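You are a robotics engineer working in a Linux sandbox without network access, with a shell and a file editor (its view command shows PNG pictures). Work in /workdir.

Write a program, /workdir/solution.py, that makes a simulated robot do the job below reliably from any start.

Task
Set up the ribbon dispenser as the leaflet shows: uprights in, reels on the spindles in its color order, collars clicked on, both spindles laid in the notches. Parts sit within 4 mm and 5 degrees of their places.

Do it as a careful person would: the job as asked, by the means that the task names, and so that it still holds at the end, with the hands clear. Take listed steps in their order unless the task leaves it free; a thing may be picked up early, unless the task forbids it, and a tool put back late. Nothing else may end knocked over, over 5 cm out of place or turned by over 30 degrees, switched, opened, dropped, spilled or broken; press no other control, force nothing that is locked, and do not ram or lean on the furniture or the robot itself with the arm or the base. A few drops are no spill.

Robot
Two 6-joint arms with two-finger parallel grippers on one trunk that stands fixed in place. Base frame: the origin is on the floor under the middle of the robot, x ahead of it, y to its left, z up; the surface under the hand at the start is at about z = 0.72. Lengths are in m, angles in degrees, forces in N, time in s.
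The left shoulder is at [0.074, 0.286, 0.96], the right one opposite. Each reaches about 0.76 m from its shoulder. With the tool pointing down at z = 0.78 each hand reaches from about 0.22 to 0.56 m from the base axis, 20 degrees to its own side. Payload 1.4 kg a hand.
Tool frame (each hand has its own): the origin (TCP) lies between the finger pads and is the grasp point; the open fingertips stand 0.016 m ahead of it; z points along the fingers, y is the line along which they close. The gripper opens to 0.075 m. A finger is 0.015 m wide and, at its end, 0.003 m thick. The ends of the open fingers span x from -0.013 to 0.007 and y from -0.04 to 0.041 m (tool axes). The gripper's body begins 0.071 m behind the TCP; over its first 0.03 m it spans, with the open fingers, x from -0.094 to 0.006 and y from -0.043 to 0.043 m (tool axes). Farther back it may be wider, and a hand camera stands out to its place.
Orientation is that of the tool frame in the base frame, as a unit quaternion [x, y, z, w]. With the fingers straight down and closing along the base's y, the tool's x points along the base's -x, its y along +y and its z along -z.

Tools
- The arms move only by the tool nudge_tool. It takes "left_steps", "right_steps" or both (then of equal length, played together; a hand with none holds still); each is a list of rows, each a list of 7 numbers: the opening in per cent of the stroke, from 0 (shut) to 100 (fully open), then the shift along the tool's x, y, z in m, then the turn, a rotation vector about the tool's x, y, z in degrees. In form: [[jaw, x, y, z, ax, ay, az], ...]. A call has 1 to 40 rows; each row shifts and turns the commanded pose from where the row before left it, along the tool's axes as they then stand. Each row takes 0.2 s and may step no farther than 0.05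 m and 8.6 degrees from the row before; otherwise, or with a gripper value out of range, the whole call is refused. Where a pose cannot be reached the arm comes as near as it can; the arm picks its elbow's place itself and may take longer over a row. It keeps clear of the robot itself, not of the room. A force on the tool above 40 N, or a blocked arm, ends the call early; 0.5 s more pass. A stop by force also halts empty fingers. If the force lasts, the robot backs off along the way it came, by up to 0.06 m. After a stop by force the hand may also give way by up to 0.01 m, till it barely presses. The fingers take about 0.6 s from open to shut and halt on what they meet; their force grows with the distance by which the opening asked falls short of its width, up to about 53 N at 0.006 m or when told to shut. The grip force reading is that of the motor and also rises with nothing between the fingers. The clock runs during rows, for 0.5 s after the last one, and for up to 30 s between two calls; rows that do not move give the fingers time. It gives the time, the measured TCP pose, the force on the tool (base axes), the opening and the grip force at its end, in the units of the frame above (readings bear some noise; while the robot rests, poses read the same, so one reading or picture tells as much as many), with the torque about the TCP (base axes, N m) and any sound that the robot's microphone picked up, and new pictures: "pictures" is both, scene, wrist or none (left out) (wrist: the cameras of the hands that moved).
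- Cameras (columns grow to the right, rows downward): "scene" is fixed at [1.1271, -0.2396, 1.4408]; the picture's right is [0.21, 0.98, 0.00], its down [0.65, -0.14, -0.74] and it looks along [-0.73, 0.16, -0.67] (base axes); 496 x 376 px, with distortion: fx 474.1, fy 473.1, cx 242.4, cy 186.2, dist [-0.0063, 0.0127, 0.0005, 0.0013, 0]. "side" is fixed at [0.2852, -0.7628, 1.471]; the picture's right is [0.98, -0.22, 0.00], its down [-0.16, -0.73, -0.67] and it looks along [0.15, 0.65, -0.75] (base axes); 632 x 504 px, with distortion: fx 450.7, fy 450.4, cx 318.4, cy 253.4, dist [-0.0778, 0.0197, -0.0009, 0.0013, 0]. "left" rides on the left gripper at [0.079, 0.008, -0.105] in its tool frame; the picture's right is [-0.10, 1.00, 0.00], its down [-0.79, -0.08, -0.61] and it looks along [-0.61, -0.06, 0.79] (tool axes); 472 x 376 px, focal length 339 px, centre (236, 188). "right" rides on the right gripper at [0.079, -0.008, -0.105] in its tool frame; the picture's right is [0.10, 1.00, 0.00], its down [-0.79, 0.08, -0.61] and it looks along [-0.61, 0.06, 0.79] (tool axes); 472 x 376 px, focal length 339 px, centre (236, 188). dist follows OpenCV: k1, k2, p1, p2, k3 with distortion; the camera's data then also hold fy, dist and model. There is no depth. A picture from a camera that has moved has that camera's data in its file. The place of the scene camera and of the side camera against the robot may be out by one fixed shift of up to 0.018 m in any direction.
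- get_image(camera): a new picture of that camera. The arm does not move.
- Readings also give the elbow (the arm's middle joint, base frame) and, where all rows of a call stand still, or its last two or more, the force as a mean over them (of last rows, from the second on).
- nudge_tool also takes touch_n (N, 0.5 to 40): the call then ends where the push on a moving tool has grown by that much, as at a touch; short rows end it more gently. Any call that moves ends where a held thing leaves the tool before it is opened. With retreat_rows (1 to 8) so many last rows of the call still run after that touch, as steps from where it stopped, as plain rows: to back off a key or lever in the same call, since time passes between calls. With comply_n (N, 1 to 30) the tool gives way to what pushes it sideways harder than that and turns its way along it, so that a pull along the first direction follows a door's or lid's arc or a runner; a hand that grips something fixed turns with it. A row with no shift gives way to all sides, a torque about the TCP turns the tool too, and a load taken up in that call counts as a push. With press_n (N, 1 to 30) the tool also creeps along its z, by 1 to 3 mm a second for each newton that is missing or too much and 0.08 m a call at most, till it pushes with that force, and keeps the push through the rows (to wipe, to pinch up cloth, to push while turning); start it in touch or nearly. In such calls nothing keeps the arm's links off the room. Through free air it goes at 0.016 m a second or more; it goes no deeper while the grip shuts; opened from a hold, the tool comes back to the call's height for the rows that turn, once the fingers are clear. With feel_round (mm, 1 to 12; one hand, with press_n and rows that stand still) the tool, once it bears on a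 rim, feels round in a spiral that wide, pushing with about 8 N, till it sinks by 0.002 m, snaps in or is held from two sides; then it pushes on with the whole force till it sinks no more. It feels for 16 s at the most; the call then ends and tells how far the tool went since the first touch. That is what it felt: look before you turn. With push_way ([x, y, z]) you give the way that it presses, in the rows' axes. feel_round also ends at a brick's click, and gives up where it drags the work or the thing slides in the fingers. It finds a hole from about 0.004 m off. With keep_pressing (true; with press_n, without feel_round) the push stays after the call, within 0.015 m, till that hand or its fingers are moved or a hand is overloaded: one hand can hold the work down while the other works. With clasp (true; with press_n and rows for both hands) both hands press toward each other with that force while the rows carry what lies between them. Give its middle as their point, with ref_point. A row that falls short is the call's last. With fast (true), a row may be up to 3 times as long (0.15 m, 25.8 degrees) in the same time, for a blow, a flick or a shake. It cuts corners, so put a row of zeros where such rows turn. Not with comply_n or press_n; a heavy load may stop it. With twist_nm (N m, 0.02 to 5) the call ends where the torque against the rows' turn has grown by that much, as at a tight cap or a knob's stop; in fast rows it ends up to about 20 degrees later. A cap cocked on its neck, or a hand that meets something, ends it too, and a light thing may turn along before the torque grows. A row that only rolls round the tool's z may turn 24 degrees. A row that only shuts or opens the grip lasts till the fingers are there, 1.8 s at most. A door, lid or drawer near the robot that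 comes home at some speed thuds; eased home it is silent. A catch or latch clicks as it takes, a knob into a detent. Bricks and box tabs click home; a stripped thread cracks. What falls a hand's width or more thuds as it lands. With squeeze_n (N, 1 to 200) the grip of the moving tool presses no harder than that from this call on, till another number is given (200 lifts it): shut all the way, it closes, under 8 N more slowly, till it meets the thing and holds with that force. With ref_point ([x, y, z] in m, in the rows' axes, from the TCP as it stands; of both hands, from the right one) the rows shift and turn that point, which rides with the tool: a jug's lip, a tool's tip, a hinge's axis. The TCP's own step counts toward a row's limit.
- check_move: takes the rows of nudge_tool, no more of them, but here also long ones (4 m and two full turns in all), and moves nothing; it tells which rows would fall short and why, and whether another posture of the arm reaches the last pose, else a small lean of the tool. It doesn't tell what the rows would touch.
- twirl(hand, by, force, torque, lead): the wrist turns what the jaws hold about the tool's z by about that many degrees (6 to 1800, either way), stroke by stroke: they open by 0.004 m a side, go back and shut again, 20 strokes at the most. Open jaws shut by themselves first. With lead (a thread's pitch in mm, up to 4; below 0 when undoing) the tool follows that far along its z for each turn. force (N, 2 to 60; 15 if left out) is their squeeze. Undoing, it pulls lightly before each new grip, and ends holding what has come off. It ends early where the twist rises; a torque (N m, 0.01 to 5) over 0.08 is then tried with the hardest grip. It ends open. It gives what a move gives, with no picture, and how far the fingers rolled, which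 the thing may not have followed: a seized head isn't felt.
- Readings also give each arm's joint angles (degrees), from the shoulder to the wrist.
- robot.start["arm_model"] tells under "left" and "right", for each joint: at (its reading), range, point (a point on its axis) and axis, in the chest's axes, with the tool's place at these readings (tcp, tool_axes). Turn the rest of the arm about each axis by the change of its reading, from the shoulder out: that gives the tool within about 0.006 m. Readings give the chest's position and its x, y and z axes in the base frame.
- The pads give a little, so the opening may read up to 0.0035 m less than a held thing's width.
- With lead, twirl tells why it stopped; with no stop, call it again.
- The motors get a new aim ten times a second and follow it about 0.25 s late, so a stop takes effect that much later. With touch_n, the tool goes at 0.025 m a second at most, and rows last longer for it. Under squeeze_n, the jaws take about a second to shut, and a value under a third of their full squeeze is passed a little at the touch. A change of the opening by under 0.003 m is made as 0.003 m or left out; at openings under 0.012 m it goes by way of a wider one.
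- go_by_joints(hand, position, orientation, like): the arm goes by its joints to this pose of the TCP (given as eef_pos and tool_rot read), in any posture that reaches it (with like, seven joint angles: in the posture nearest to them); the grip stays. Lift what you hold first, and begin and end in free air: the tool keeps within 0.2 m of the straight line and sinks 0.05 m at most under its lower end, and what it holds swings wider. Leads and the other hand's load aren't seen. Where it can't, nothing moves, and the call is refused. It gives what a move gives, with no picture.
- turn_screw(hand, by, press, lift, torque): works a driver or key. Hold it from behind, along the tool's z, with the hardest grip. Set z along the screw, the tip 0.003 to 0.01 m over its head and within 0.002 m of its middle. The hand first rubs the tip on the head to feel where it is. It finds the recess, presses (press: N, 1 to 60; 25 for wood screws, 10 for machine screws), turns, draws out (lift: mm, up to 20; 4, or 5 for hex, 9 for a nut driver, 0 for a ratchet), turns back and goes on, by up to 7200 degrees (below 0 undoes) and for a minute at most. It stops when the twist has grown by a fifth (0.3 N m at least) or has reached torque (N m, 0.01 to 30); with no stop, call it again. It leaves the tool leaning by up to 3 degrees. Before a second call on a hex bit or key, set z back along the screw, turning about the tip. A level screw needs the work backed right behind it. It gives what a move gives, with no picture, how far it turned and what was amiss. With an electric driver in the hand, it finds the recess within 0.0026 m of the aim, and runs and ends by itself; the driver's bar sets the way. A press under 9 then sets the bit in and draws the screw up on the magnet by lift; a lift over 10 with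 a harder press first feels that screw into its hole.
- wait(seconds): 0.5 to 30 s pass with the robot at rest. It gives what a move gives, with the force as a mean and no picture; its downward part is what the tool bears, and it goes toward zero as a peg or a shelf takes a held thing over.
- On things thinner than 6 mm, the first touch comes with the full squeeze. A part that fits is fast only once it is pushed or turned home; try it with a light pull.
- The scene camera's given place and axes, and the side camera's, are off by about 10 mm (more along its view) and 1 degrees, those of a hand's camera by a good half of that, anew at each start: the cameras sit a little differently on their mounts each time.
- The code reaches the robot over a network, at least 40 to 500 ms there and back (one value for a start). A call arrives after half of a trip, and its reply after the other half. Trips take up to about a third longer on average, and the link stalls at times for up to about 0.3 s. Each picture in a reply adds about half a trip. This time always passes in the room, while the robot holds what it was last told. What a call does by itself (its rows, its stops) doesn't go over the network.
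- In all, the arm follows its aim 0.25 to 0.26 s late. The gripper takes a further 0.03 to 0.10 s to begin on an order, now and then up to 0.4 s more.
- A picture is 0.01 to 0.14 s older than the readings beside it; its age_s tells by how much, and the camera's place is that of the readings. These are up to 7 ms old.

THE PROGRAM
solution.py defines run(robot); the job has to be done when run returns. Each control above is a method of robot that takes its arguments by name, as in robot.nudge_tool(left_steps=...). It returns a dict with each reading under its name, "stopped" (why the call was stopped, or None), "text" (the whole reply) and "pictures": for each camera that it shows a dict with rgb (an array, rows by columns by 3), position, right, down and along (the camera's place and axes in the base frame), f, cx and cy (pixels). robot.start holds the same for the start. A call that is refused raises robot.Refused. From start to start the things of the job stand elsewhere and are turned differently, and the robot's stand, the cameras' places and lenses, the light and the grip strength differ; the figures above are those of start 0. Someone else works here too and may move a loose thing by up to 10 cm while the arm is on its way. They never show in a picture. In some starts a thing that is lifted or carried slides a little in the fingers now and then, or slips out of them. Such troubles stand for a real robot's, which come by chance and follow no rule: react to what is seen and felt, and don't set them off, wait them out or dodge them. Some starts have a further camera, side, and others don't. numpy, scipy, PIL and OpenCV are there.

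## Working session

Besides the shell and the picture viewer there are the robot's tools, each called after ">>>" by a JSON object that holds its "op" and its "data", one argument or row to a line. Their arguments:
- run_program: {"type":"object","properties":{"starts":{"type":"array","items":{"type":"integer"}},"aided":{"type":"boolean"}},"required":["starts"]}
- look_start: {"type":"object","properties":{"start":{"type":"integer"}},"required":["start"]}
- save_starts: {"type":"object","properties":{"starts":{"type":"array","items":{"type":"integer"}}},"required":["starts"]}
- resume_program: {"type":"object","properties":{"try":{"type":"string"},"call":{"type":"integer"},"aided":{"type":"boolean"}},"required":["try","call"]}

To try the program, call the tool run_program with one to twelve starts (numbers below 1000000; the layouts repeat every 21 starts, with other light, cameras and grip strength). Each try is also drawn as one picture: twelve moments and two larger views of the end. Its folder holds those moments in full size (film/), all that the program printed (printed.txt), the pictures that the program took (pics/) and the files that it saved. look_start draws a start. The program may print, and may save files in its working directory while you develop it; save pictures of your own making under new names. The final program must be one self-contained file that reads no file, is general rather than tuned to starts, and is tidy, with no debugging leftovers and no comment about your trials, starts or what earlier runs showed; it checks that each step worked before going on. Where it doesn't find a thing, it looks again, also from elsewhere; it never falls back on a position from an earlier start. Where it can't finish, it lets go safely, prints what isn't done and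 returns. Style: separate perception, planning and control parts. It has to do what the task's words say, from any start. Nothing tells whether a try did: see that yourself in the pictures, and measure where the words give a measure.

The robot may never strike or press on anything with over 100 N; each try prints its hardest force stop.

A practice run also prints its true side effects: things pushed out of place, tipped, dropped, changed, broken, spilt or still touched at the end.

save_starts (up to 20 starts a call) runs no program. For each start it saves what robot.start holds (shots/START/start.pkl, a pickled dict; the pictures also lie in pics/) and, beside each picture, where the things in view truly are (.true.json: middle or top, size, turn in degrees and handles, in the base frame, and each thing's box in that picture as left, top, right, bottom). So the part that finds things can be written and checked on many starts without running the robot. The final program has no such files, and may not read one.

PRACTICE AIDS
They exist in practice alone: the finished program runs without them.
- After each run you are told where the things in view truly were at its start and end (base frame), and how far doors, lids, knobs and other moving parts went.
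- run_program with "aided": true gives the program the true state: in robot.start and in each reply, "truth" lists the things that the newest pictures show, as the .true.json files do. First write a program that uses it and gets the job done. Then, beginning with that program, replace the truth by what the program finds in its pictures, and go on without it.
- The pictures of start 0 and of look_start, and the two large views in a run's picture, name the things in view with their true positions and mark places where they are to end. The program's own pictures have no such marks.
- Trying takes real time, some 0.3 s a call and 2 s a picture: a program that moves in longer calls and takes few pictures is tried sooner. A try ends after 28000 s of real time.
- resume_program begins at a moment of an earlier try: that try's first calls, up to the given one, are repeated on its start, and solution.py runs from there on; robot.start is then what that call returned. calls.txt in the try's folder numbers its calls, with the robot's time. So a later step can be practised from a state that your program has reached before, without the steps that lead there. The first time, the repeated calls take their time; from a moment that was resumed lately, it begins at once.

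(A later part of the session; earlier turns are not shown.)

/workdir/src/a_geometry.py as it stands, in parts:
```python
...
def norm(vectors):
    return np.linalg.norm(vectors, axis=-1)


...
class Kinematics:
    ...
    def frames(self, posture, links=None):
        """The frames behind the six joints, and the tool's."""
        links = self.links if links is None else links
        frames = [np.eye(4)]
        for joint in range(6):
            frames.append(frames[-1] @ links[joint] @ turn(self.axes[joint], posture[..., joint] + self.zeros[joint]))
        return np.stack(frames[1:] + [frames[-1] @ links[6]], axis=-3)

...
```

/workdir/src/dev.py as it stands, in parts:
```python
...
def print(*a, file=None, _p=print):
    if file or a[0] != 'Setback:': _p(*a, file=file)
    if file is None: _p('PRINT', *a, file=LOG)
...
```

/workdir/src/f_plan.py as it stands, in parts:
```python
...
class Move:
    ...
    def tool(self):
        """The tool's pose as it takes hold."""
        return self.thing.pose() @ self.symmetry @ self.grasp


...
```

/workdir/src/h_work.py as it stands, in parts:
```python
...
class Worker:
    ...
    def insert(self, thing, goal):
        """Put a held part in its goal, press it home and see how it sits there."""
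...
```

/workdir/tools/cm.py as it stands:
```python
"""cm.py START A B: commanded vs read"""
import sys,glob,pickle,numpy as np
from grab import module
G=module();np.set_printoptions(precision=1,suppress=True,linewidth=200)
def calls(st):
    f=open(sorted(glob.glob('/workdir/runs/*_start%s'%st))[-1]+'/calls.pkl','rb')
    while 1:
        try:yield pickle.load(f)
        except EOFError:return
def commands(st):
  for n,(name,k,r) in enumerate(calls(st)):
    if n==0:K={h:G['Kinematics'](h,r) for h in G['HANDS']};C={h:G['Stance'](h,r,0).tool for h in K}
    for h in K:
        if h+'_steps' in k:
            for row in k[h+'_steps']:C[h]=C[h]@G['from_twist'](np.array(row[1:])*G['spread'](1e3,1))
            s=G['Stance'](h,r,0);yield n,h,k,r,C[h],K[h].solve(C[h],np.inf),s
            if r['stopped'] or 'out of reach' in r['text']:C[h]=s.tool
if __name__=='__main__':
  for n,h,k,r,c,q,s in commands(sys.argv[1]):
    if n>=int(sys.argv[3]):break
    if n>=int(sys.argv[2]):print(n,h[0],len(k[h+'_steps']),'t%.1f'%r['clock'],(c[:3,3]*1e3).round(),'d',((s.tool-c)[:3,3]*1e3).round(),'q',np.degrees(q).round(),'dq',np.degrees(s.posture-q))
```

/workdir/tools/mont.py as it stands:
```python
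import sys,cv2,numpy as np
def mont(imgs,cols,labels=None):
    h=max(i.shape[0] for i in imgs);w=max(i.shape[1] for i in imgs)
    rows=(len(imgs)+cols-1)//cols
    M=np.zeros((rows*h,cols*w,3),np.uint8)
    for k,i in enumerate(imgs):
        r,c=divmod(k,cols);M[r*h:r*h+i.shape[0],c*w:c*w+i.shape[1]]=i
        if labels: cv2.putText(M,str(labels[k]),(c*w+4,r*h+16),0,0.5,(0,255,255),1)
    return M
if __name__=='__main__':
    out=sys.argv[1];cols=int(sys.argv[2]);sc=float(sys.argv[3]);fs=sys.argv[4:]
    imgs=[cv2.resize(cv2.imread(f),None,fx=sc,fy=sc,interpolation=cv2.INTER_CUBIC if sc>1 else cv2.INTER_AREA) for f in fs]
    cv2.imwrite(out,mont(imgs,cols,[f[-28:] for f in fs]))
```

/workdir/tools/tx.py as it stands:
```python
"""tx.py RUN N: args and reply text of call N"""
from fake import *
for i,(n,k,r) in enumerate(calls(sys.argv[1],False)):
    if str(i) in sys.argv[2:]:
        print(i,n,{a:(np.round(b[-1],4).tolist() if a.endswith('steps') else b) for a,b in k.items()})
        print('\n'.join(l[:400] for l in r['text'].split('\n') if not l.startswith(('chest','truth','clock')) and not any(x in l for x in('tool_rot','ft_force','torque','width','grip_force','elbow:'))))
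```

```bash
cd /workdir; sed -i "s|s/ reel//;|s/ reel//; s/ stops so far: [0-9]+//; s/; the commanded pose is now the measured one//;|" s; ./s 88 436 463 'lack|EVID|route|see .*(reel|base|stand) True'; python3 tools/pv.py runs/019_start88 '446-472' 3 .9
```

```text
#436 l 8 [367 151 966] F[-0 -0 -1] w48 PIC
 see collar True 0.88(3.6) n88 moved [-0.2 0.2 -0.1] 0.3d 
#437 get_image {'camera': 'right'}
 see collar True 0.91(1.9) n71 moved [0.2 -0.1 -0.6] 0.2d 
DONE collar [-0.1 0.3 -0 -0.2 -0.6 0]
 PLAN collar w31 at [458.6 -248 726] -0.27 0.2s right pitch 44 h20 direct
#438 l 13 [310 413 1106] F[4 -0 2] w48 
#439 r 17 [424 -248 784] F[-1 1 0] w48 PIC
 see collar True 1.00(1.4) n93 moved [-0.2 0 0] 0.0d err[0.4 1.1 0] 
#440 r 6 [433 -251 762] F[-1 1 1] w48 PIC
 see collar True 0.96(1.5) n93  err[0.4 1.1 0] 
#441 r 4 [443 -250 751] F[-1 -0 1] w48 
#442 r 4 [447 -250 741] F[-1 1 2] w48 
#443 r 4 [452 -250 733] F[-4 -0 4] w48 
#444 r 2 [454 -250 733] F[-1 -0 0] w29 g55 
#445 r 9 [453 -250 769] F[0 0 -1] w29 g55 PIC
 see collar True 0.92(0.9) n68 moved [-0.7 0 0] 0.3d err[-0.1 1 0.1] 
#446 r 23 [493 132 952] F[0 0 -0] w29 g55 PIC
 see collar True 0.98(0.7) n68 moved [-0.1 -0.1 0.1] 0.1d err[4.5 1.7 0.2] tilt1/0
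 see spindle True 0.47(0.4) 0.54(0.6) 0.58(0.9) n39 moved [0.1 -0.4 -0] 0.1d err[3.4 0.4 -0.5] 
#447 l 14 [386 295 999] F[0 0 0] w74 PIC
 see spindle True 0.66(0.5) 0.66(0.5) 0.66(0.3) n29 moved [-0.2 -0.2 -0] 0.1d err[3.7 0.7 -0.4] 
#448 r 4 [495 135 938] F[5 5 1] w29 g55 
#449 r 5 [495 135 929] F[0 1 0] w29 g55 
#450 r 7 [493 135 917] F[6 5 1] w29 g55 
 HEIGHT collar [-1.9 -0.9 -16.9]
#451 r 7 [495 137 905] F[-6 -7 1] w29 g55 
 HEIGHT collar [-0.2 1.1 -28.7]
#452 r 5 [497 139 905] F[-1 -2 3] w29 g55 
 HEIGHT collar [2 2.9 -28.3]
 HEIGHT collar [2 2.9 -28.3]
#453 r 1 [497 138 905] F[-2 -3 2] w29 g55 
 HEIGHT collar [1.4 3.1 -28.4]
#454 r 4 [495 136 906] F[-2 -3 -1] w29 g55 
#455 r 2 [495 135 904] F[-1 -1 0] w48 
#456 r 8 [475 116 951] F[2 2 -0] w48 PIC
 see collar True 0.97(2.1) n83 moved [-0.6 0.2 0.4] 0.3d err[3.5 1.1 1] tilt0/1
#457 r 6 [489 131 941] F[-3 -4 -0] w48 
#458 r 1 [490 132 940] F[-3 -1 -1] w48 
#459 r 2 [489 133 940] F[-3 -2 -1] w14 
#460 r 5 [489 132 921] F[-0 -0 0] w14 
#461 r 1 [490 132 921] F[-0 0 1] w14 
#462 r 1 [489 132 917] F[3 3 1] w14 
```

View /workdir/v/a.jpg

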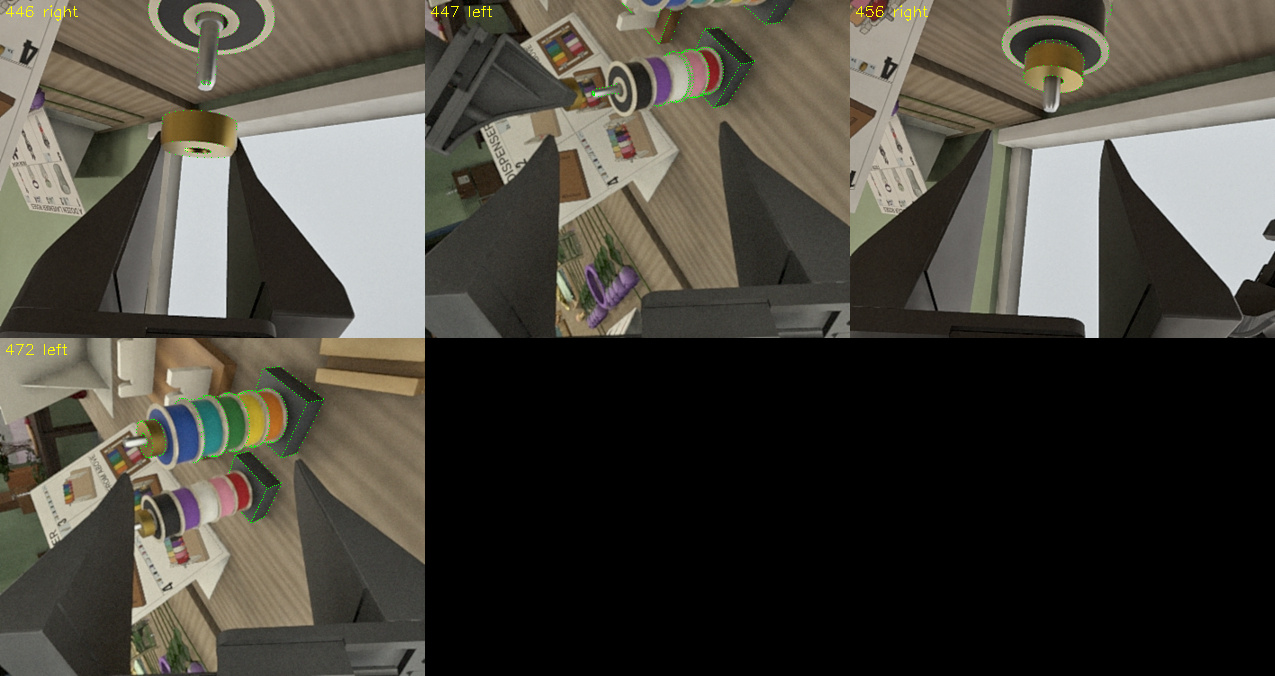

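```bash
cd /workdir; python3 tools/cm.py 88 464 471; python3 tools/cm.py 88 427 434; cat > tools/t41.py <<'E'
from cm import *
for st in sys.argv[1:]:
  seq=[]
  for n,h,k,r,c,q,s in commands(st):
    if abs(s.opening-.0143)<.0012 and .89<s.tool[2,3]<.93 and r[h+'_grip_force']<5:seq.append((n,h,s,c,'snap' in r['text']))
    elif seq:
      if len(seq)>3:
        i=max([j for j,x in enumerate(seq[:-1]) if (x[2].tool-x[3])[2,3]<.004],default=0);p=seq[i][2].tool;d=np.r_[p[:2,2]/np.linalg.norm(p[:2,2]),0];e=np.cross([0,0,1],d)
        print(st,seq[0][0],h[0],'p%d'%np.degrees(np.arccos(-p[2,2])),*['(%.0f %.0f %.0f F%.0f%s)'%((x[2].tool-p)[:3,3]@d*1e3,(x[2].tool-p)[:3,3]@e*1e3,(x[2].tool-p)[2,3]*1e3,x[2].force[2],'*'*x[4]) for x in seq[i+1:-1]])
      seq=[]
E
python3 tools/t41.py 60 62 63 65 67 69 82 88 90 92 93
```

```text
464 r 1 t1106.9 [494. 133. 920.] d [-3.  1.  0.] q [44. 53. 48. 36. 86.  0.] dq [ 0.3 -0.8  1.5 -0.8  0.2  0.1]
465 r 1 t1107.9 [494. 132. 920.] d [-2.  0. -0.] q [44. 53. 48. 36. 86.  0.] dq [ 0.2 -0.7  1.4 -0.9  0.1 -0.1]
466 r 6 t1109.9 [491. 125. 895.] d [ 4.  9. 19.] q [44. 54. 50. 36. 87.  0.] dq [ 0.3 -2.   1.3 -3.3 -0.2  0.1]
467 r 6 t1111.8 [484. 118. 875.] d [10. 16. 38.] q [44. 56. 51. 37. 87.  0.] dq [ 0.3 -3.1  0.5 -4.5 -0.3  0.1]
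468 r 6 t1113.7 [477. 112. 856.] d [21. 23. 56.] q [44. 57. 52. 38. 87.  0.] dq [ 0.1 -3.6 -1.1 -5.9 -0.4  0.2]
469 r 6 t1115.6 [468. 103. 838.] d [31. 33. 73.] q [44. 58. 53. 39. 87.  0.] dq [ 0.2 -4.6 -1.9 -8.1 -0.2  0.2]
470 r 6 t1118.0 [458.  93. 821.] d [47. 49. 98.] q [44. 58. 56. 39. 87. -0.] dq [  0.1  -5.8  -2.5 -12.8  -0.3   0.4]
427 l 4 t1035.3 [368. 150. 905.] d [ 3. -2. 10.] q [25. 19. 98. 55. 88.  0.] dq [-0.1 -1.1 -0.9  0.5 -0.2  0.4]
428 l 4 t1036.8 [365. 151. 899.] d [ 6. -3. 16.] q [25. 20. 99. 54. 88.  0.] dq [-0.1 -1.9 -1.4  0.7 -0.2  0.3]
429 l 4 t1038.3 [362. 152. 892.] d [ 9. -4. 22.] q [25. 21. 99. 54. 88.  0.] dq [-0.1 -2.7 -1.8  0.7 -0.   0.4]
430 l 4 t1039.8 [359. 153. 886.] d [11. -4. 28.] q [ 25.  22. 100.  54.  88.   0.] dq [-0.2 -3.4 -2.2  0.8  0.   0.3]
431 l 4 t1041.4 [356. 154. 880.] d [14. -5. 34.] q [ 25.  22. 100.  54.  88.   0.] dq [-0.2 -4.2 -2.6  0.9  0.1  0.3]
432 l 4 t1042.9 [353. 155. 873.] d [17. -6. 40.] q [ 25.  23. 101.  53.  88.   1.] dq [-0.2 -5.  -3.1  1.2  0.2  0.2]
433 l 4 t1044.4 [350. 157. 867.] d [20. -7. 46.] q [ 25.  24. 101.  53.  88.   1.] dq [-0.2 -5.3 -4.   1.8  0.2  0.1]
60 368 l p17 (-2 1 -8 F4) (-2 1 -8 F8) (-2 -1 -9 F10) (-3 -1 -10 F13) (-3 -1 -11 F16) (-3 -2 -12 F20*)
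60 406 l p39 (2 1 -0 F7) (3 1 -1 F7) (5 -1 -2 F10) (4 -2 -3 F13) (2 -3 -5 F15) (4 -3 -6 F18)
60 422 l p38 (0 1 -5 F3) (3 1 -6 F6) (4 0 -6 F8) (4 -1 -7 F12) (4 -2 -8 F14) (3 -3 -10 F16) (5 -2 -11 F18) (4 -1 -13 F19*)
62 361 l p15 (-2 -0 -5 F7) (-2 -1 -5 F6) (-2 -1 -6 F10) (-2 -1 -7 F10) (-2 -1 -8 F15) (-2 -0 -8 F16) (-3 -1 -9 F21*)
62 432 l p23 (-2 -1 -4 F1) (-1 -2 -5 F4) (-1 -1 -6 F8) (-1 -1 -7 F13) (1 0 -8 F14) (3 1 -8 F20) (-0 1 -10 F21*)
63 403 l p15 (-2 1 -5 F-0) (-2 0 -5 F4) (-2 -0 -6 F9) (-1 -1 -6 F14) (-2 -2 -8 F15) (-2 -2 -8 F18) (-3 -2 -9 F20*)
63 457 l p19 (-1 -1 -5 F3) (-1 -0 -6 F6) (-1 0 -7 F8) (-1 -1 -7 F13) (-1 -0 -9 F15) (-1 0 -10 F16) (-1 -0 -11 F22*)
65 423 l p14 (-0 -1 -1 F4) (-0 -1 -1 F11) (-1 -0 -2 F11) (-1 0 -3 F15) (-1 -0 -3 F19*)
65 464 l p27 (1 -1 -6 F4) (3 -1 -6 F6) (2 -0 -7 F10) (1 -0 -7 F11) (1 -0 -9 F14) (1 -1 -9 F18) (2 -1 -10 F20*)
67 397 r p26 (0 -1 -5 F4) (0 -2 -7 F2) (3 -1 -7 F10) (4 -2 -7 F13) (4 -1 -9 F13) (3 -0 -10 F17) (3 1 -10 F17)
67 416 r p26 (1 0 -9 F4) (-0 0 -10 F6) (2 1 -10 F10) (5 1 -12 F10) (5 0 -13 F13) (3 -0 -13 F16) (3 -0 -14 F19) (5 -1 -15 F20*)
67 461 l p14 (-2 1 -4 F-1) (-2 1 -5 F6) (-2 0 -5 F7) (-2 -0 -7 F12) (-2 -1 -7 F14) (-2 -1 -8 F18) (-2 -1 -8 F21)
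67 479 l p14 (-2 -1 -7 F3) (-2 -1 -8 F6) (-2 -1 -8 F8) (-3 -1 -9 F10) (-3 -1 -10 F14) (-3 0 -11 F18) (-3 1 -11 F20*)
82 450 l p14 (-2 -0 -5 F5) (-1 -1 -5 F7) (-2 0 -6 F8) (-2 0 -6 F10) (-2 0 -7 F16) (-2 0 -9 F16*)
82 493 l p28 (0 -1 -6 F1) (2 -1 -7 F6) (3 -1 -8 F10) (3 -1 -8 F9) (5 -1 -9 F12) (7 -1 -10 F17) (3 -2 -12 F18)
82 507 l p28 (0 1 -2 F2) (3 2 -3 F7) (4 1 -3 F9) (5 -0 -4 F11) (4 -0 -5 F14) (3 1 -7 F16) (8 3 -8 F16*)
88 425 l p10 (-1 -0 -2 F1) (-2 -1 -8 F0) (-2 -1 -8 F7) (-2 -2 -9 F10) (-2 -2 -10 F14) (-3 -1 -10 F16) (-3 -1 -10 F18) (-3 -1 -11 F22*)
88 460 r p42 (3 -1 -5 F4) (3 -1 -7 F7) (6 -2 -8 F8) (7 -3 -9 F9)
90 554 l p12 (-0 1 -6 F6) (-1 -1 -6 F4) (-0 -1 -6 F10) (-0 -2 -7 F13) (-1 -2 -7 F16) (-1 -2 -8 F18*)
90 624 l p25 (0 0 -4 F4) (1 1 -5 F7) (4 -1 -6 F4) (6 -2 -6 F9) (5 -2 -7 F10) (6 -1 -8 F12*)
92 474 l p33 (-2 -1 -4 F2) (1 -0 -5 F6) (3 -0 -5 F8) (4 -0 -5 F9) (6 0 -5 F12) (7 1 -7 F15) (2 2 -8 F15)
92 517 l p38 (1 0 -6 F3) (3 0 -7 F6) (4 1 -7 F8) (3 1 -8 F10) (3 2 -9 F13) (4 3 -10 F15) (5 3 -11 F16)
92 532 l p38 (1 1 -6 F4) (4 1 -6 F6) (5 2 -6 F8) (4 3 -7 F9) (5 2 -8 F13) (5 2 -9 F14) (4 2 -10 F15) (5 3 -10 F18)
92 549 l p38 (1 -0 -5 F4) (3 0 -6 F5) (4 2 -7 F8) (4 2 -7 F8) (4 -0 -8 F12) (4 -1 -9 F14) (4 -0 -10 F17) (4 1 -11 F19*)
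93 415 l p19 (-0 0 -3 F5) (-1 -1 -4 F7) (-1 -0 -5 F8) (1 -0 -5 F12) (5 -2 -6 F13) (4 -2 -7 F15*)
93 451 l p11 (-1 1 -5 F4) (-1 -0 -5 F6) (-1 1 -5 F12) (-2 0 -6 F13) (-2 1 -7 F14) (-2 -1 -7 F20*)
```

```bash
cd /workdir; cat > tools/t42.py <<'E'
from cm import *
A=[]
for st in sys.argv[1:]:
  D=[];K=None
  for name,k,r in calls(st):K={h:G['Kinematics'](h,r) for h in G['HANDS']};break
  for n,h,k,r,c,q,s in commands(st):
    if s.force[2]>6 and (s.tool-c)[2,3]>.012 and not r['stopped'] and q[2]>.8:
      f=K[h].frames(s.posture);ax=np.einsum('jab,jb->ja',f[:6,:3,:3],K[h].axes);J=np.cross(ax,f[6,:3,3]-f[:6,:3,3])
      D.append((J@s.force+ax@r[h+'_wrist_torque'],s.posture-q,J[:,2]*s.force[2]))
  D=np.array(D);A+=list(D);print(st,len(D),(D[:,0]**2).sum(0)/(D[:,0]*D[:,1]).sum(0),np.abs(D[:,0]).max(0))
A=np.array(A)
for j,b in((1,np.arange(0,14,2)),(2,np.arange(0,9,1.5)),(3,np.arange(-1,3.1,.5)),(4,np.arange(-1,1.1,.4))):
  t=A[:,0,j]*(-1 if j<4 else 1);d=np.degrees(A[:,1,j])*(-1 if j<4 else 1)
  print('J%d'%(j+1),*['%.1f:%.1f±%.1f'%(t[m].mean(),d[m].mean(),d[m].std()) for m in[(t>=lo)&(t<hi) for lo,hi in zip(b,b[1:])] if m.any()])
E
python3 tools/t42.py 60 62 67 82 88 90 92 93 99
```

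```text
60 20 [-503.6   76.2   92.4   16.6   15.3  144.5] [0.6 8.9 7.3 2.7 0.4 0.2]
62 12 [-1829.8    81.4    73.7    51.1   -70.6    43.6] [0.6 9.7 6.5 1.5 0.1 0.1]
67 24 [-183.    82.1   79.    28.2   36.2  -23.7] [ 0.6 10.5  6.2  2.7  0.2  0.2]
82 18 [252.9  84.   70.2  60.4  18.7 -32.9] [0.8 9.6 5.9 2.1 0.3 0.2]
88 11 [  91.6   73.2   96.3   15.5 -136.8  -65.5] [0.3 7.1 5.3 1.9 0.2 0.1]
90 10 [262.7  71.2  59.1 -40.3 147.9 101.1] [0.6 7.2 4.1 1.5 0.3 0.1]
92 24 [-119.3   78.7   90.4   10.1   14.8 2687.1] [0.7 7.9 6.4 2.1 0.5 0.2]
93 13 [-322.5   78.5   77.8  -76.    59.   177.9] [0.5 7.5 5.5 1.9 0.3 0.3]
99 12 [1517.6   86.7   83.9   89.3   10.6   12.8] [1.4 7.  5.7 2.6 1.8 0.4]
J2 2.0:1.5±0.0 3.1:2.3±0.5 5.0:3.7±0.6 6.8:4.9±0.6 8.9:6.3±0.5 10.5:7.5±0.0
J3 1.0:1.7±0.7 2.4:2.1±0.8 3.7:2.5±1.0 5.3:3.5±0.7 6.4:4.1±0.6
J4 -0.8:1.8±2.4 -0.2:0.4±2.3 0.2:0.7±1.6 0.7:3.8±2.3 1.2:5.3±3.2 1.7:7.9±3.2 2.2:7.5±4.4 2.7:5.0±3.5
J5 -0.3:-1.3±0.5 -0.0:-0.1±0.5 0.3:0.7±0.7 0.9:4.5±0.0
```

```bash
cd /workdir; sed -i 's/t=A\[:,0,j\]/t=A[:,2,j]/; s/;print(st,len(D).*$//; s/f\[6,:3,3\]-f/f[6,:3,3]+.014*f[6,:3,2]-f/; s/np.arange(-1,3.1,.5)/np.arange(-1.5,3.1,.5)/' tools/t42.py; python3 tools/t42.py 60 62 63 65 67 82 88 90 92 93
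```

```text
J2 3.3:2.2±0.6 5.1:3.4±0.6 6.9:4.8±0.6 8.9:6.2±0.5 10.6:7.1±0.5
J3 2.4:1.6±0.7 3.7:2.6±0.7 5.2:3.6±0.6 6.5:4.4±0.4
J4 -0.1:-0.8±0.5 0.2:-0.3±0.6 0.8:2.4±1.7 1.2:5.0±1.8 1.7:7.4±2.2 2.2:10.7±1.3 2.5:10.9±0.0
J5 -0.3:-1.6±0.3 -0.0:-0.1±0.4 0.3:0.9±0.2 0.7:2.0±0.0
```

```bash
cd /workdir; ./s 88 505 556 'lack|EVID|route|see .*(reel|base|stand|upright|collar) (True|False)' | cut -c1-110 | awk '/HEIGHT/{printf " H%s",substr($0,16);next}{printf "\n%s",$0}'; python3 tools/pv.py runs/019_start88 '520-556' 3 .9
```

```text
#505 r 11 [477 -75 815] F[0 -0 -3] w56 g31 PIC
#506 get_image {'camera': 'left'}
 trace spindle True 0.79 0.80 moved [0.3 0.8 0.3] err[5.1 1.6 -3.1] tilt87/88
#507 r 4 [479 -74 812] F[1 1 1] w56 g31
#508 r 1 [479 -73 812] F[-0 0 -2] w56 g31
#509 r 1 [479 -74 812] F[-0 -0 -1] w56 g31
#510 r 1 [479 -75 811] F[-5 -1 -0] w56 g31
#511 r 1 [479 -75 812] F[-0 -0 -1] w56 g31
#512 r 1 [479 -74 812] F[2 1 -4] w56 g31
#513 r 1 [479 -74 812] F[1 0 -0] w56 g31
#514 r 1 [478 -74 811] F[-1 -1 -0] w56 g31
#515 r 1 [478 -74 811] F[-0 0 -1] w56 g31
#516 r 1 [477 -73 810] F[-3 -2 -0] w56 g30
#517 r 5 [477 -73 809] F[-0 -0 -0] w56 g31
#518 r 6 [476 -73 805] F[3 1 -2] w56 g30 H [-9.6 -2.1 -12.7]
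#519 r 9 [481 -74 802] F[-0 0 2] w56 g31 H [-5.9 -1.6 -15.3]
#520 r 6 [482 -70 795] F[0 -0 0] w56 g30 H [-3.6 0.7 -22.4]
#521 r 7 [483 -76 793] F[-0 1 2] w56 g30 H [-3.5 -3.3 -24.5]
#522 r 7 [482 -67 791] F[-3 -1 4] w56 g30 H [-3.3 3.3 -26.3]
#523 r 8 [484 -76 791] F[0 2 1] w56 g30 H [-2.9 -3.3 -25.5]
#524 r 8 [483 -67 791] F[-2 -2 4] w56 g30 H [-3.2 3.6 -26.3]
#525 r 8 [483 -75 791] F[1 2 0] w56 g30 H [-3.2 -3 -25.7]
 BLOCKED
#526 r 14 [475 -76 816] F[0 -0 -2] w56 g29 PIC
#527 get_image {'camera': 'left'}
 trace spindle True 0.83 0.88 moved [0.1 2.7 -0.5] err[4.9 3.5 -3.7] tilt83/88
#528 r 4 [474 -75 814] F[0 -0 2] w56 g30
#529 r 1 [475 -78 814] F[0 -0 -1] w56 g29
#530 r 1 [475 -78 813] F[0 0 -2] w56 g30
#531 r 1 [475 -78 813] F[0 -0 0] w56 g29
#532 r 1 [475 -78 813] F[-1 -0 1] w56 g30
#533 r 1 [475 -78 813] F[-1 -0 0] w56 g30
#534 r 1 [475 -78 813] F[-1 -0 -1] w56 g29
#535 r 1 [475 -78 813] F[-1 -0 -0] w56 g29
#536 r 1 [475 -78 813] F[-1 -0 -1] w56 g30
#537 r 1 [475 -78 813] F[-1 -1 -1] w56 g30
#538 r 5 [477 -77 809] F[-0 0 -1] w56 g30
#539 r 6 [478 -77 806] F[-0 -0 -1] w56 g29 H [-7.3 -1.6 -12.5]
#540 r 9 [480 -79 802] F[-0 1 2] w55 g29 H [-5.3 -3.4 -16.4]
#541 r 6 [480 -70 800] F[-7 -3 7] w55 g29 H [-4 3.3 -18.9]
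#542 r 6 [481 -76 799] F[0 1 3] w55 g29 H [-3.7 -0.4 -19.2]
#543 r 7 [481 -69 798] F[-0 -1 4] w55 g33 H [-3 4.9 -20.6]
#544 r 8 [481 -77 798] F[-0 1 0] w55 g33 H [-3.5 -1.9 -20.2]
#545 r 8 [479 -68 791] F[-1 -1 1] w55 g32 H [-5.5 5.3 -28]
#546 r 4 [480 -70 790] F[-1 0 4] w55 g33 H [-4.5 5.7 -28.1]
#547 r 5 [481 -72 790] F[-1 0 2] w55 g33 H [-3.9 3.6 -28.1] H [-3.9 3.6 -28.1]
#548 r 1 [482 -72 791] F[-5 1 0] w55 g33 H [-3.1 3.8 -27.9]
#549 r 4 [482 -74 791] F[-1 2 1] w55 g33
#550 r 2 [483 -75 791] F[0 0 -0] w65
#551 r 9 [455 -113 839] F[1 1 -1] w65 PIC
#552 get_image {'camera': 'left'}
 trace spindle True 0.65 0.87 moved [-7.1 -2.6 8.9] err[4.1 -2.5 -4.2] tilt82/85
 PLAN spindle w58 at [484.5 -71.1 793.1] -0.07 0.1s left pitch 110 h92 direct
#553 r 25 [320 -413 1118] F[2 -0 1] w65
#554 l 29 [462 -44 849] F[2 -2 0] w74 PIC
 trace spindle True 0.39 0.56 moved [-3.1 3.1 4.1] err[2.5 1 -0.8] tilt82/83
#555 l 6 [468 -51 826] F[-1 2 -0] w74 PIC
PRINT Setback: the spindle is not where it was
SURE? spindle 0 False
```

```bash
cd /workdir; cat >> s <<'E'
E
sed -i 's/| cut -c1-200$/| cut -c1-170 | awk '"'"'\/HEIGHT\/{sub(\/.*\\[\/,"[");printf " H%s",$0;next}{printf "\\n%s",$0}'"'"'/' s; ./s 88 100 104;  ./s 88 284 300 'lack|EVID|route|see (base|stand|upright|collar|red|pink)';  ./s 99 112 133 'lack|EVID|route|see .*(reel|base|upright|collar)'; for r in 90 92 93; do grep -B3 "w6[45]" runs/019_start$r/dev.txt | grep "HEIGHT sp"; done;  python3 tools/pv.py runs/019_start99 '118-135' 3 .9
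```

```text
#100 l 2 [368 150 798] F[-0 0 -0] w26 
#101 l 8 [354 127 847] F[-0 0 -0] w26 PIC
#102 get_image {'camera': 'right'}
DONE spindle [-0.1 0 -0 -0 -0 0]
 PLAN orange w58 at [500.3 -335.5 733] -0.11 0.1s right pitch 44 h20 direct
#103 l 30 [354 124 915] F[0 0 -2] w26 
PRINT Setback: a pose was out of reach
 PLAN orange w58 at [500.3 -335.5 733] -0.11 0.1s right pitch 44 h20 direct
#284 l 13 [313 414 1102] F[-1 0 -3] w74 
#285 r 21 [489 -239 787] F[-0 -0 0] w75 PIC
 see white True 0.75(1.5) 0.75(1.3) 0.73(1.3) n158 moved [-0 -0.1 0] 0.0d err[0.5 -0.5 -0.1] 
#286 r 6 [500 -238 764] F[-1 0 1] w75 PIC
 see white True 0.76(1.1) 0.75(1.0) 0.74(1.0) n153  err[0.5 -0.6 -0.1] 
#287 r 5 [509 -236 750] F[-1 -0 1] w75 
#288 r 4 [516 -233 741] F[-1 -1 0] w75 
#289 r 4 [519 -229 733] F[-0 -0 1] w75 
#290 r 1 [520 -230 733] F[-0 -0 0] w75 
#291 r 1 [520 -231 733] F[-2 0 0] w75 
#292 r 2 [522 -231 735] F[0 0 1] w55 g22 
#293 r 9 [520 -231 768] F[-0 -0 -2] w55 g21 PIC
 see white True 0.64(1.0) 0.72(1.5) 0.73(2.4) 0.75(1.8) n114 moved [9 2.8 -0.3] 0.3d err[8.5 3 -1.3] tilt1/1
#294 r 21 [491 129 957] F[-2 -2 0] w55 g21 PIC
 see white True 0.68(2.0) 0.69(1.7) 0.69(1.7) n114 moved [-0.6 0 0] 0.2d err[10.1 7.4 -0.8] tilt0/1
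#295 l 14 [388 295 997] F[-0 0 0] w74 PIC
 see white False 0.18(0.6) 0.61(5.7) 0.61(2.0) n65  err[10.1 7.5 -0.8] tilt0/1
 see spindle True 0.56(0.3) 0.65(0.6) 0.69(0.5) n91 moved [0 0.2 -0.1] 0.1d err[4.4 -0.9 -0.3] 
#296 r 5 [491 132 938] F[-10 -9 -2] w55 g21 
#297 r 1 [492 132 939] F[-2 -3 -1] w55 g21 
#298 r 5 [494 133 935] F[0 0 1] w55 g21 
#299 r 7 [497 135 934] F[-1 -0 2] w55 g21  H[2.5 4.7 -1]
#112 l 6 [436 -112 776] F[5 -5 -0] w27 PIC
 trace spindle True 0.65 moved [-0.1 -0.2 0] 
#113 l 7 [442 -120 760] F[-2 3 2] w27 
#114 l 4 [443 -121 747] F[-1 3 1] w27 
#115 l 1 [446 -124 740] F[-1 2 1] w27 
#116 l 2 [446 -125 740] F[-3 4 1] w10 g56 
#117 l 8 [443 -120 766] F[0 -2 -2] w10 g56 PIC
#118 l 27 [425 229 891] F[0 -2 2] w10 g56 PIC
 see stand True 0.34(1.8) 0.78(1.7) 0.78(0.5) n41 moved [-0.4 4.3 0] 0.0d 
#119 r 31 [518 33 864] F[0 0 0] w74 PIC
 see stand True 0.83(1.3) 0.82(0.8) 0.82(0.8) n154 moved [-0.2 -0.1 -0] 0.0d 
 see spindle True 0.67(4.2) 0.70(3.5) 0.73(1.9) 0.73(1.1) n137 moved [-0.4 -0.2 6.9] 5.1d 
#120 l 6 [429 243 886] F[1 0 6] w9 g56 
#121 l 4 [429 243 886] F[2 -0 7] w9 g56 
#122 l 1 [429 241 886] F[2 1 4] w9 g56 
#123 l 1 [428 241 886] F[1 1 6] w9 g56 
#124 l 1 [427 239 886] F[2 1 6] w9 g56 
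#125 l 1 [427 239 886] F[-1 2 7] w9 g56 
#126 l 1 [427 239 886] F[1 1 5] w9 g56 
#127 l 1 [427 238 886] F[2 2 6] w9 g56 
#128 l 1 [427 238 886] F[1 1 6] w9 g56 
#129 l 1 [427 238 886] F[1 1 6] w9 g56 
#130 l 5 [427 238 886] F[-0 1 10] w9 g56 
#131 l 4 [428 237 886] F[0 3 11] w9 g56  H[20.5 0.5 30.2]
#132 l 11 [420 241 887] F[2 -1 2] w9 g55  H[4.9 -0.5 30.4]
 BLOCKED  HEIGHT spindle [ -0.3  -0.4 -31.4]
```

View /workdir/v/a.jpg

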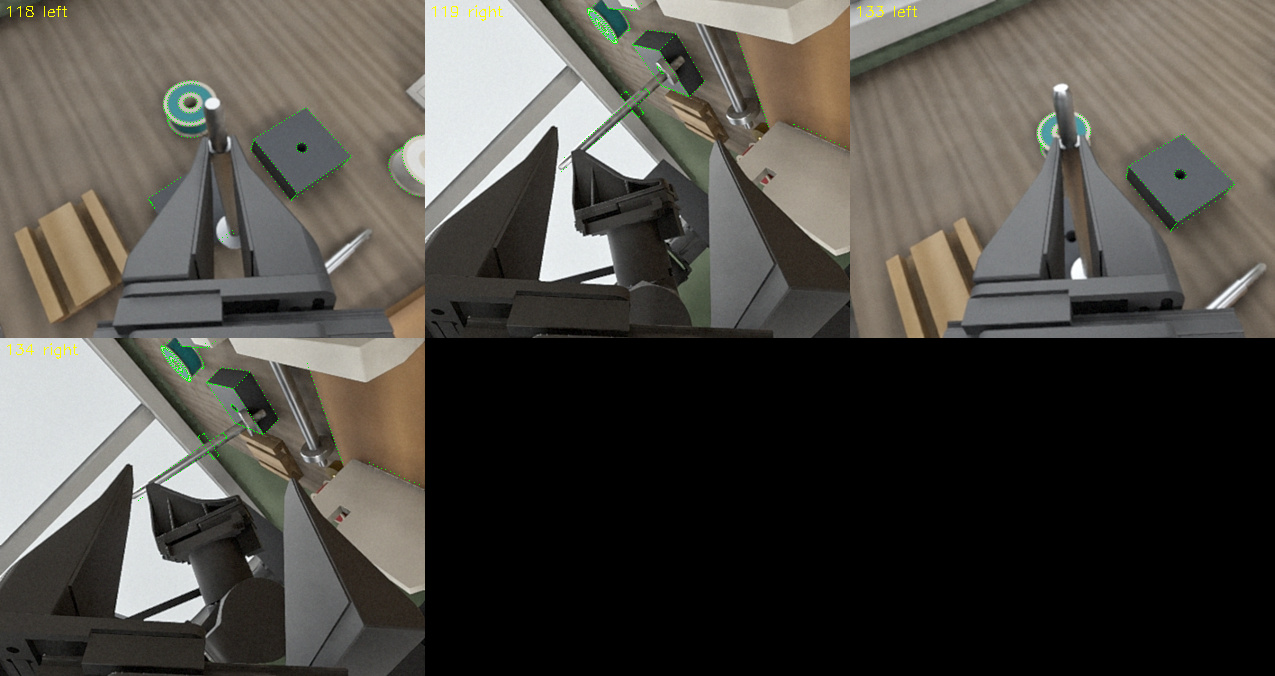

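```bash
cd /workdir; grep -E "EVID spindle|PLAN spindle|trace spindle|DONE sp" runs/019_start99/dev.txt | head -22 | cut -c1-130; ./s 99 100 112 'lack|see'; ./s 99 135 160 'lack|see|^#'; python3 tools/tx.py runs/019_start88 103 | grep -v "^left\|^right\|^chest\|^truth" | cut -c1-400; python3 tools/pv.py runs/019_start99 '90-117' 4 .75
```

```text
  EVID spindle [417.7 241.5 821.4] 0.12 
  EVID spindle [537.3 240.3 821.4] 0.04 
  EVID spindle [625.5  48.8 732.3] 0.97 err[-9.5 -5.2  1.3] tilt94/94
  EVID spindle [417.7 241.5 821.4] 0.12 
  EVID spindle [537.3 240.3 821.4] 0.04 
  EVID spindle [240.   27.  729.7] 0.79 err[-10.   -2.    3.7] tilt90/95
  EVID spindle [270.   25.5 729.1] 0.77 err[20.  -3.5  3.1] tilt90/96
  EVID spindle [220.8  29.2 730.4] 0.67 err[-29.2   0.2   4.4] tilt90/94
  EVID spindle [285.5  25.2 728.1] 0.81 err[35.5 -3.8  2.1] tilt90/98
  EVID spindle [213.3  29.3 731.2] 0.68 err[-36.7   0.3   5.2] tilt90/95
  PLAN spindle w10 at [625.5  48.8 732.3] -0.53 0.8s right pitch 130 h66 [356. 140. 738.]
    trace spindle True 0.78 moved [ 0.4 -0.2 -0. ] err[-9.1 -5.4  1.3] tilt94/94
    trace spindle True 0.74 moved [ 0.4 -0.2 -0. ] err[-8.7 -5.6  1.3] tilt94/94
    trace spindle True 0.74 moved [-0.  -3.9 -0. ] err[-10.   -1.9  -0.1] tilt94/94
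DONE spindle None
  PLAN spindle w10 at [285.5  25.2 728.1] -2.22 2.4s right pitch -90 h70 [ 541.4 -187.   738. ]
    trace spindle True 0.79 moved [-0.2 -0.1 -0. ] err[35.3 -3.9  2.1] tilt90/98
    trace spindle True 0.79 moved [-0.7 -1.5  0. ] err[34.6 -5.5  2.1] tilt90/98
    trace spindle True 0.80 moved [ 3.  5. -0.] 
  PLAN spindle w10 at [ 463.  -135.   730.9] -0.31 0.4s left pitch -60 h120 direct
    trace spindle True 0.66 moved [-0.1 -2.  -0. ] 
    trace spindle True 0.65 moved [-0.1 -0.2  0. ] 

#100 r 4 [260 54 753] F[0 -0 0] w26 
#101 r 4 [259 54 743] F[0 -0 1] w26 
#102 r 2 [260 55 744] F[1 1 0] w10 g56 
#103 r 9 [258 51 776] F[-0 -1 -1] w10 g56 PIC
#104 r 40 [493 -135 783] F[-4 -1 4] w10 g56 
#105 r 1 [493 -135 784] F[-1 0 4] w10 g56 PIC
#106 r 7 [495 -136 748] F[-0 0 2] w10 g56 
#107 r 5 [495 -137 743] F[-3 0 4] w10 g56 
#108 r 2 [492 -138 739] F[-2 -1 1] w26 
#109 r 9 [489 -137 793] F[-0 0 -0] w26 PIC
 trace spindle True 0.80 moved [3 5 -0] 
 PLAN spindle w10 at [463 -135 730.9] -0.31 0.4s left pitch -60 h120 direct
#110 r 23 [328 -426 1122] F[-2 0 -4] w26 
#111 l 27 [430 -104 797] F[-0 1 0] w27 PIC
 trace spindle True 0.66 moved [-0.1 -2 -0] 
PRINT Setback: the left hand was stopped
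LOST spindle
 EVID spindle [416.7 246.4 821.4] 0.23 
 EVID spindle [537.7 240.8 821.4] 0.04 
 EVID spindle [169.6 185.6 727.2] 0.29 
 EVID spindle [127 178 730.9] 0.00 
 EVID spindle [183.1 159.5 727.8] 0.08 
 EVID spindle [182.8 138.6 729.3] 0.12 
 EVID spindle [172.7 189.4 735.7] 0.36 
 EVID spindle [156.4 176.5 753.3] 0.22 
 EVID spindle [697.6 227.2 758.3] 0.30 
 EVID spindle [686.8 167.6 753.9] 0.42 
 EVID spindle [453 616.7 754.5] 0.20 
 EVID spindle [691.6 179.8 755] 0.33 103 nudge_tool {'left_steps': [36.0, -0.001, 0.0032, -0.0036, 0.1172, -0.838, -1.85], 'pictures': 'none'}
```

View /workdir/v/a.jpg

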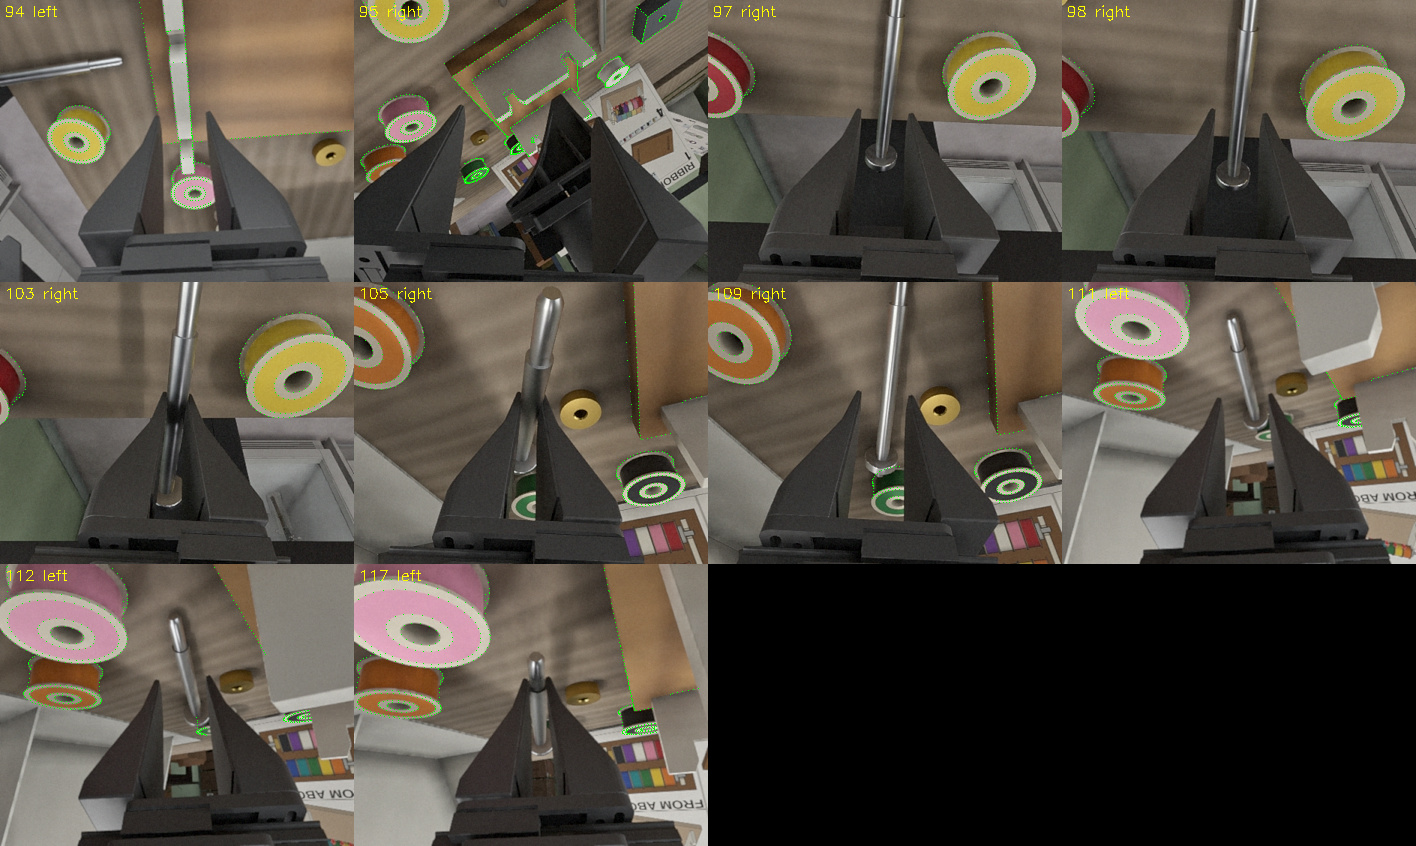

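```bash
cd /workdir; python3 tools/cm.py 88 101 104; python3 - <<'E'
import sys;sys.path.insert(0,'tools')
from cm import *
for n,(name,k,r) in enumerate(calls(88)):
  if n==103:print([l[:300] for l in r['text'].split('\n') if 'reach' in l]);break
E
./s 93 176 182 'lack|see'; python3 tools/pv.py runs/019_start88 '293-295' 3 1.1
```

```text
101 l 8 t272.7 [353. 124. 850.] d [ 1.  3. -3.] q [ 54.  46.  93.  67. 131. -50.] dq [-0.4  0.5  0.3 -0.4  0.1 -0.4]
103 l 30 t277.3 [ 314.  415. 1105.] d [  40. -290. -190.] q [-26. -11.  87.  73.  89.   6.] dq [ 79.8  50.5   0.9   5.7  42.5 -56.3]
['left hand out of reach, approached as far as the arm can: row 3 (row 3: the arm would meet the other arm; short by 0.005 m and 0.0 degrees)']

#176 r 4 [294 -472 748] F[-1 1 0] w74 
#177 r 1 [298 -474 742] F[0 -2 2] w74 
#178 r 2 [298 -474 742] F[-0 0 2] w56 g24 
#179 r 8 [297 -472 779] F[0 -0 -1] w56 g24 PIC
PRINT Setback: the right arm finds no free way
#180 r 5 [295 -471 805] F[0 -0 -1] w56 g23 
PRINT Setback: the right arm finds no free way
#181 r 5 [294 -469 831] F[1 -0 -2] w56 g24 
PRINT Setback: the right arm finds no free way
```

View /workdir/v/a.jpg

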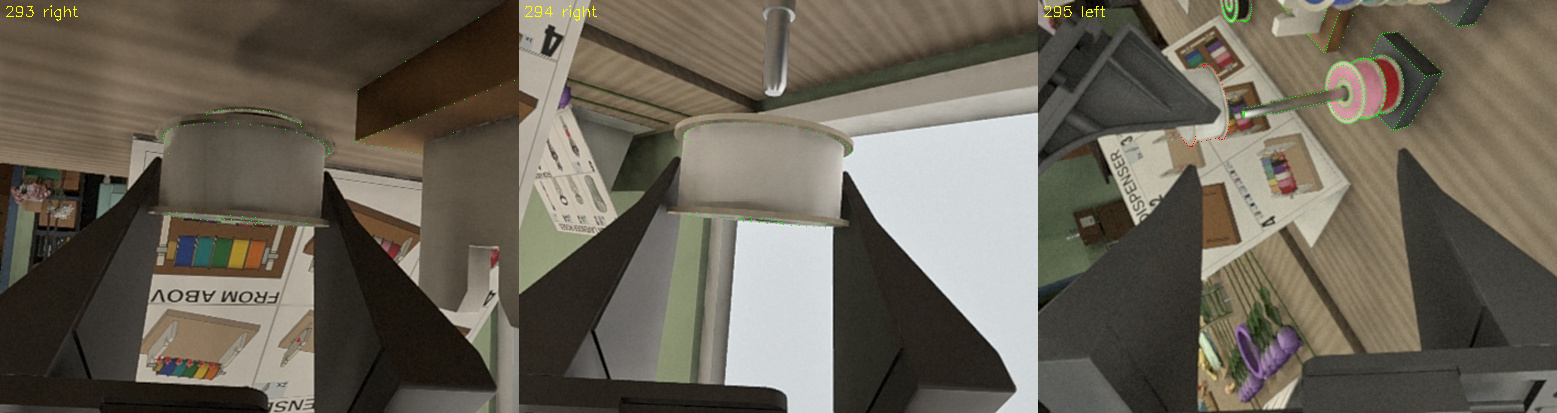

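```bash
cd /workdir; grep "EVID upright" runs/019_start89/dev.txt | tail -32 | awk '{print}' | grep -E " 0\.[4-9]" | cut -c15-90;  python3 tools/pv.py runs/019_start89 '55-61' 4 .75; cp v/a.jpg v/b.jpg; ./s 99 136 210 'lack|see|^#|EVID.* 0\.[0-4]' | cut -c1-120; python3 tools/pv.py runs/019_start99 '136-143' 4 .75; python3 -c "
import cv2,numpy as np
a,b=cv2.imread('v/a.jpg'),cv2.imread('v/b.jpg');w=max(a.shape[1],b.shape[1]);cv2.imwrite('v/a.jpg',np.vstack([np.pad(m,((0,0),(0,w-m.shape[1]),(0,0))) for m in(b,a)]))"
```

```text
 [360. 372. 765.] 0.80 err[-10.  -2.   0.] tilt0/0
 [316. 382. 765.] 0.85 err[-11.  -2.   0.] tilt0/0
 [352. 336. 765.] 0.51 
 [324. 416. 765.] 0.48 err[-3. 32.  0.] tilt0/0
 [366. 404. 765.] 0.51 err[-4. 30.  0.] tilt0/0
 [360. 372. 765.] 0.80 err[-10.  -2.   0.] tilt0/0
 [352. 338. 765.] 0.50 
 [366. 406. 765.] 0.50 err[-4. 32.  0.] tilt0/0
 [ 554. -482.  765.] 0.45 
 [760. 288. 765.] 0.54 
 [736. 284. 765.] 0.40 

 EVID spindle [701.3 -95.9 731.7] 0.63 
 EVID spindle [128.7 474 739.3] 0.54 
 PLAN green w58 at [628.9 -201.4 733.1] -0.13 0.5s right pitch 32 h21 [310 -110 720]
PRINT Setback: the green is not where it was
SURE? green 2 False
LOST green
 EVID green [536.3 -216 732.9] 0.91 err[-11.7 -4 -0.1] tilt0/1
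 PLAN collar w31 at [534.4 -126.7 726] -0.16 0.6s right pitch 8 h20 [320 -70 720]
PRINT Setback: the spindle cannot be brought to its place
PRINT Setback: the spindle cannot be brought to its place
PRINT Setback: the spindle cannot be brought to its place
PRINT Setback: the spindle cannot be brought to its place
PRINT Stopped, because the spindle cannot be brought to its place Not done:s on the spindles; collars clicked on; spindl
```

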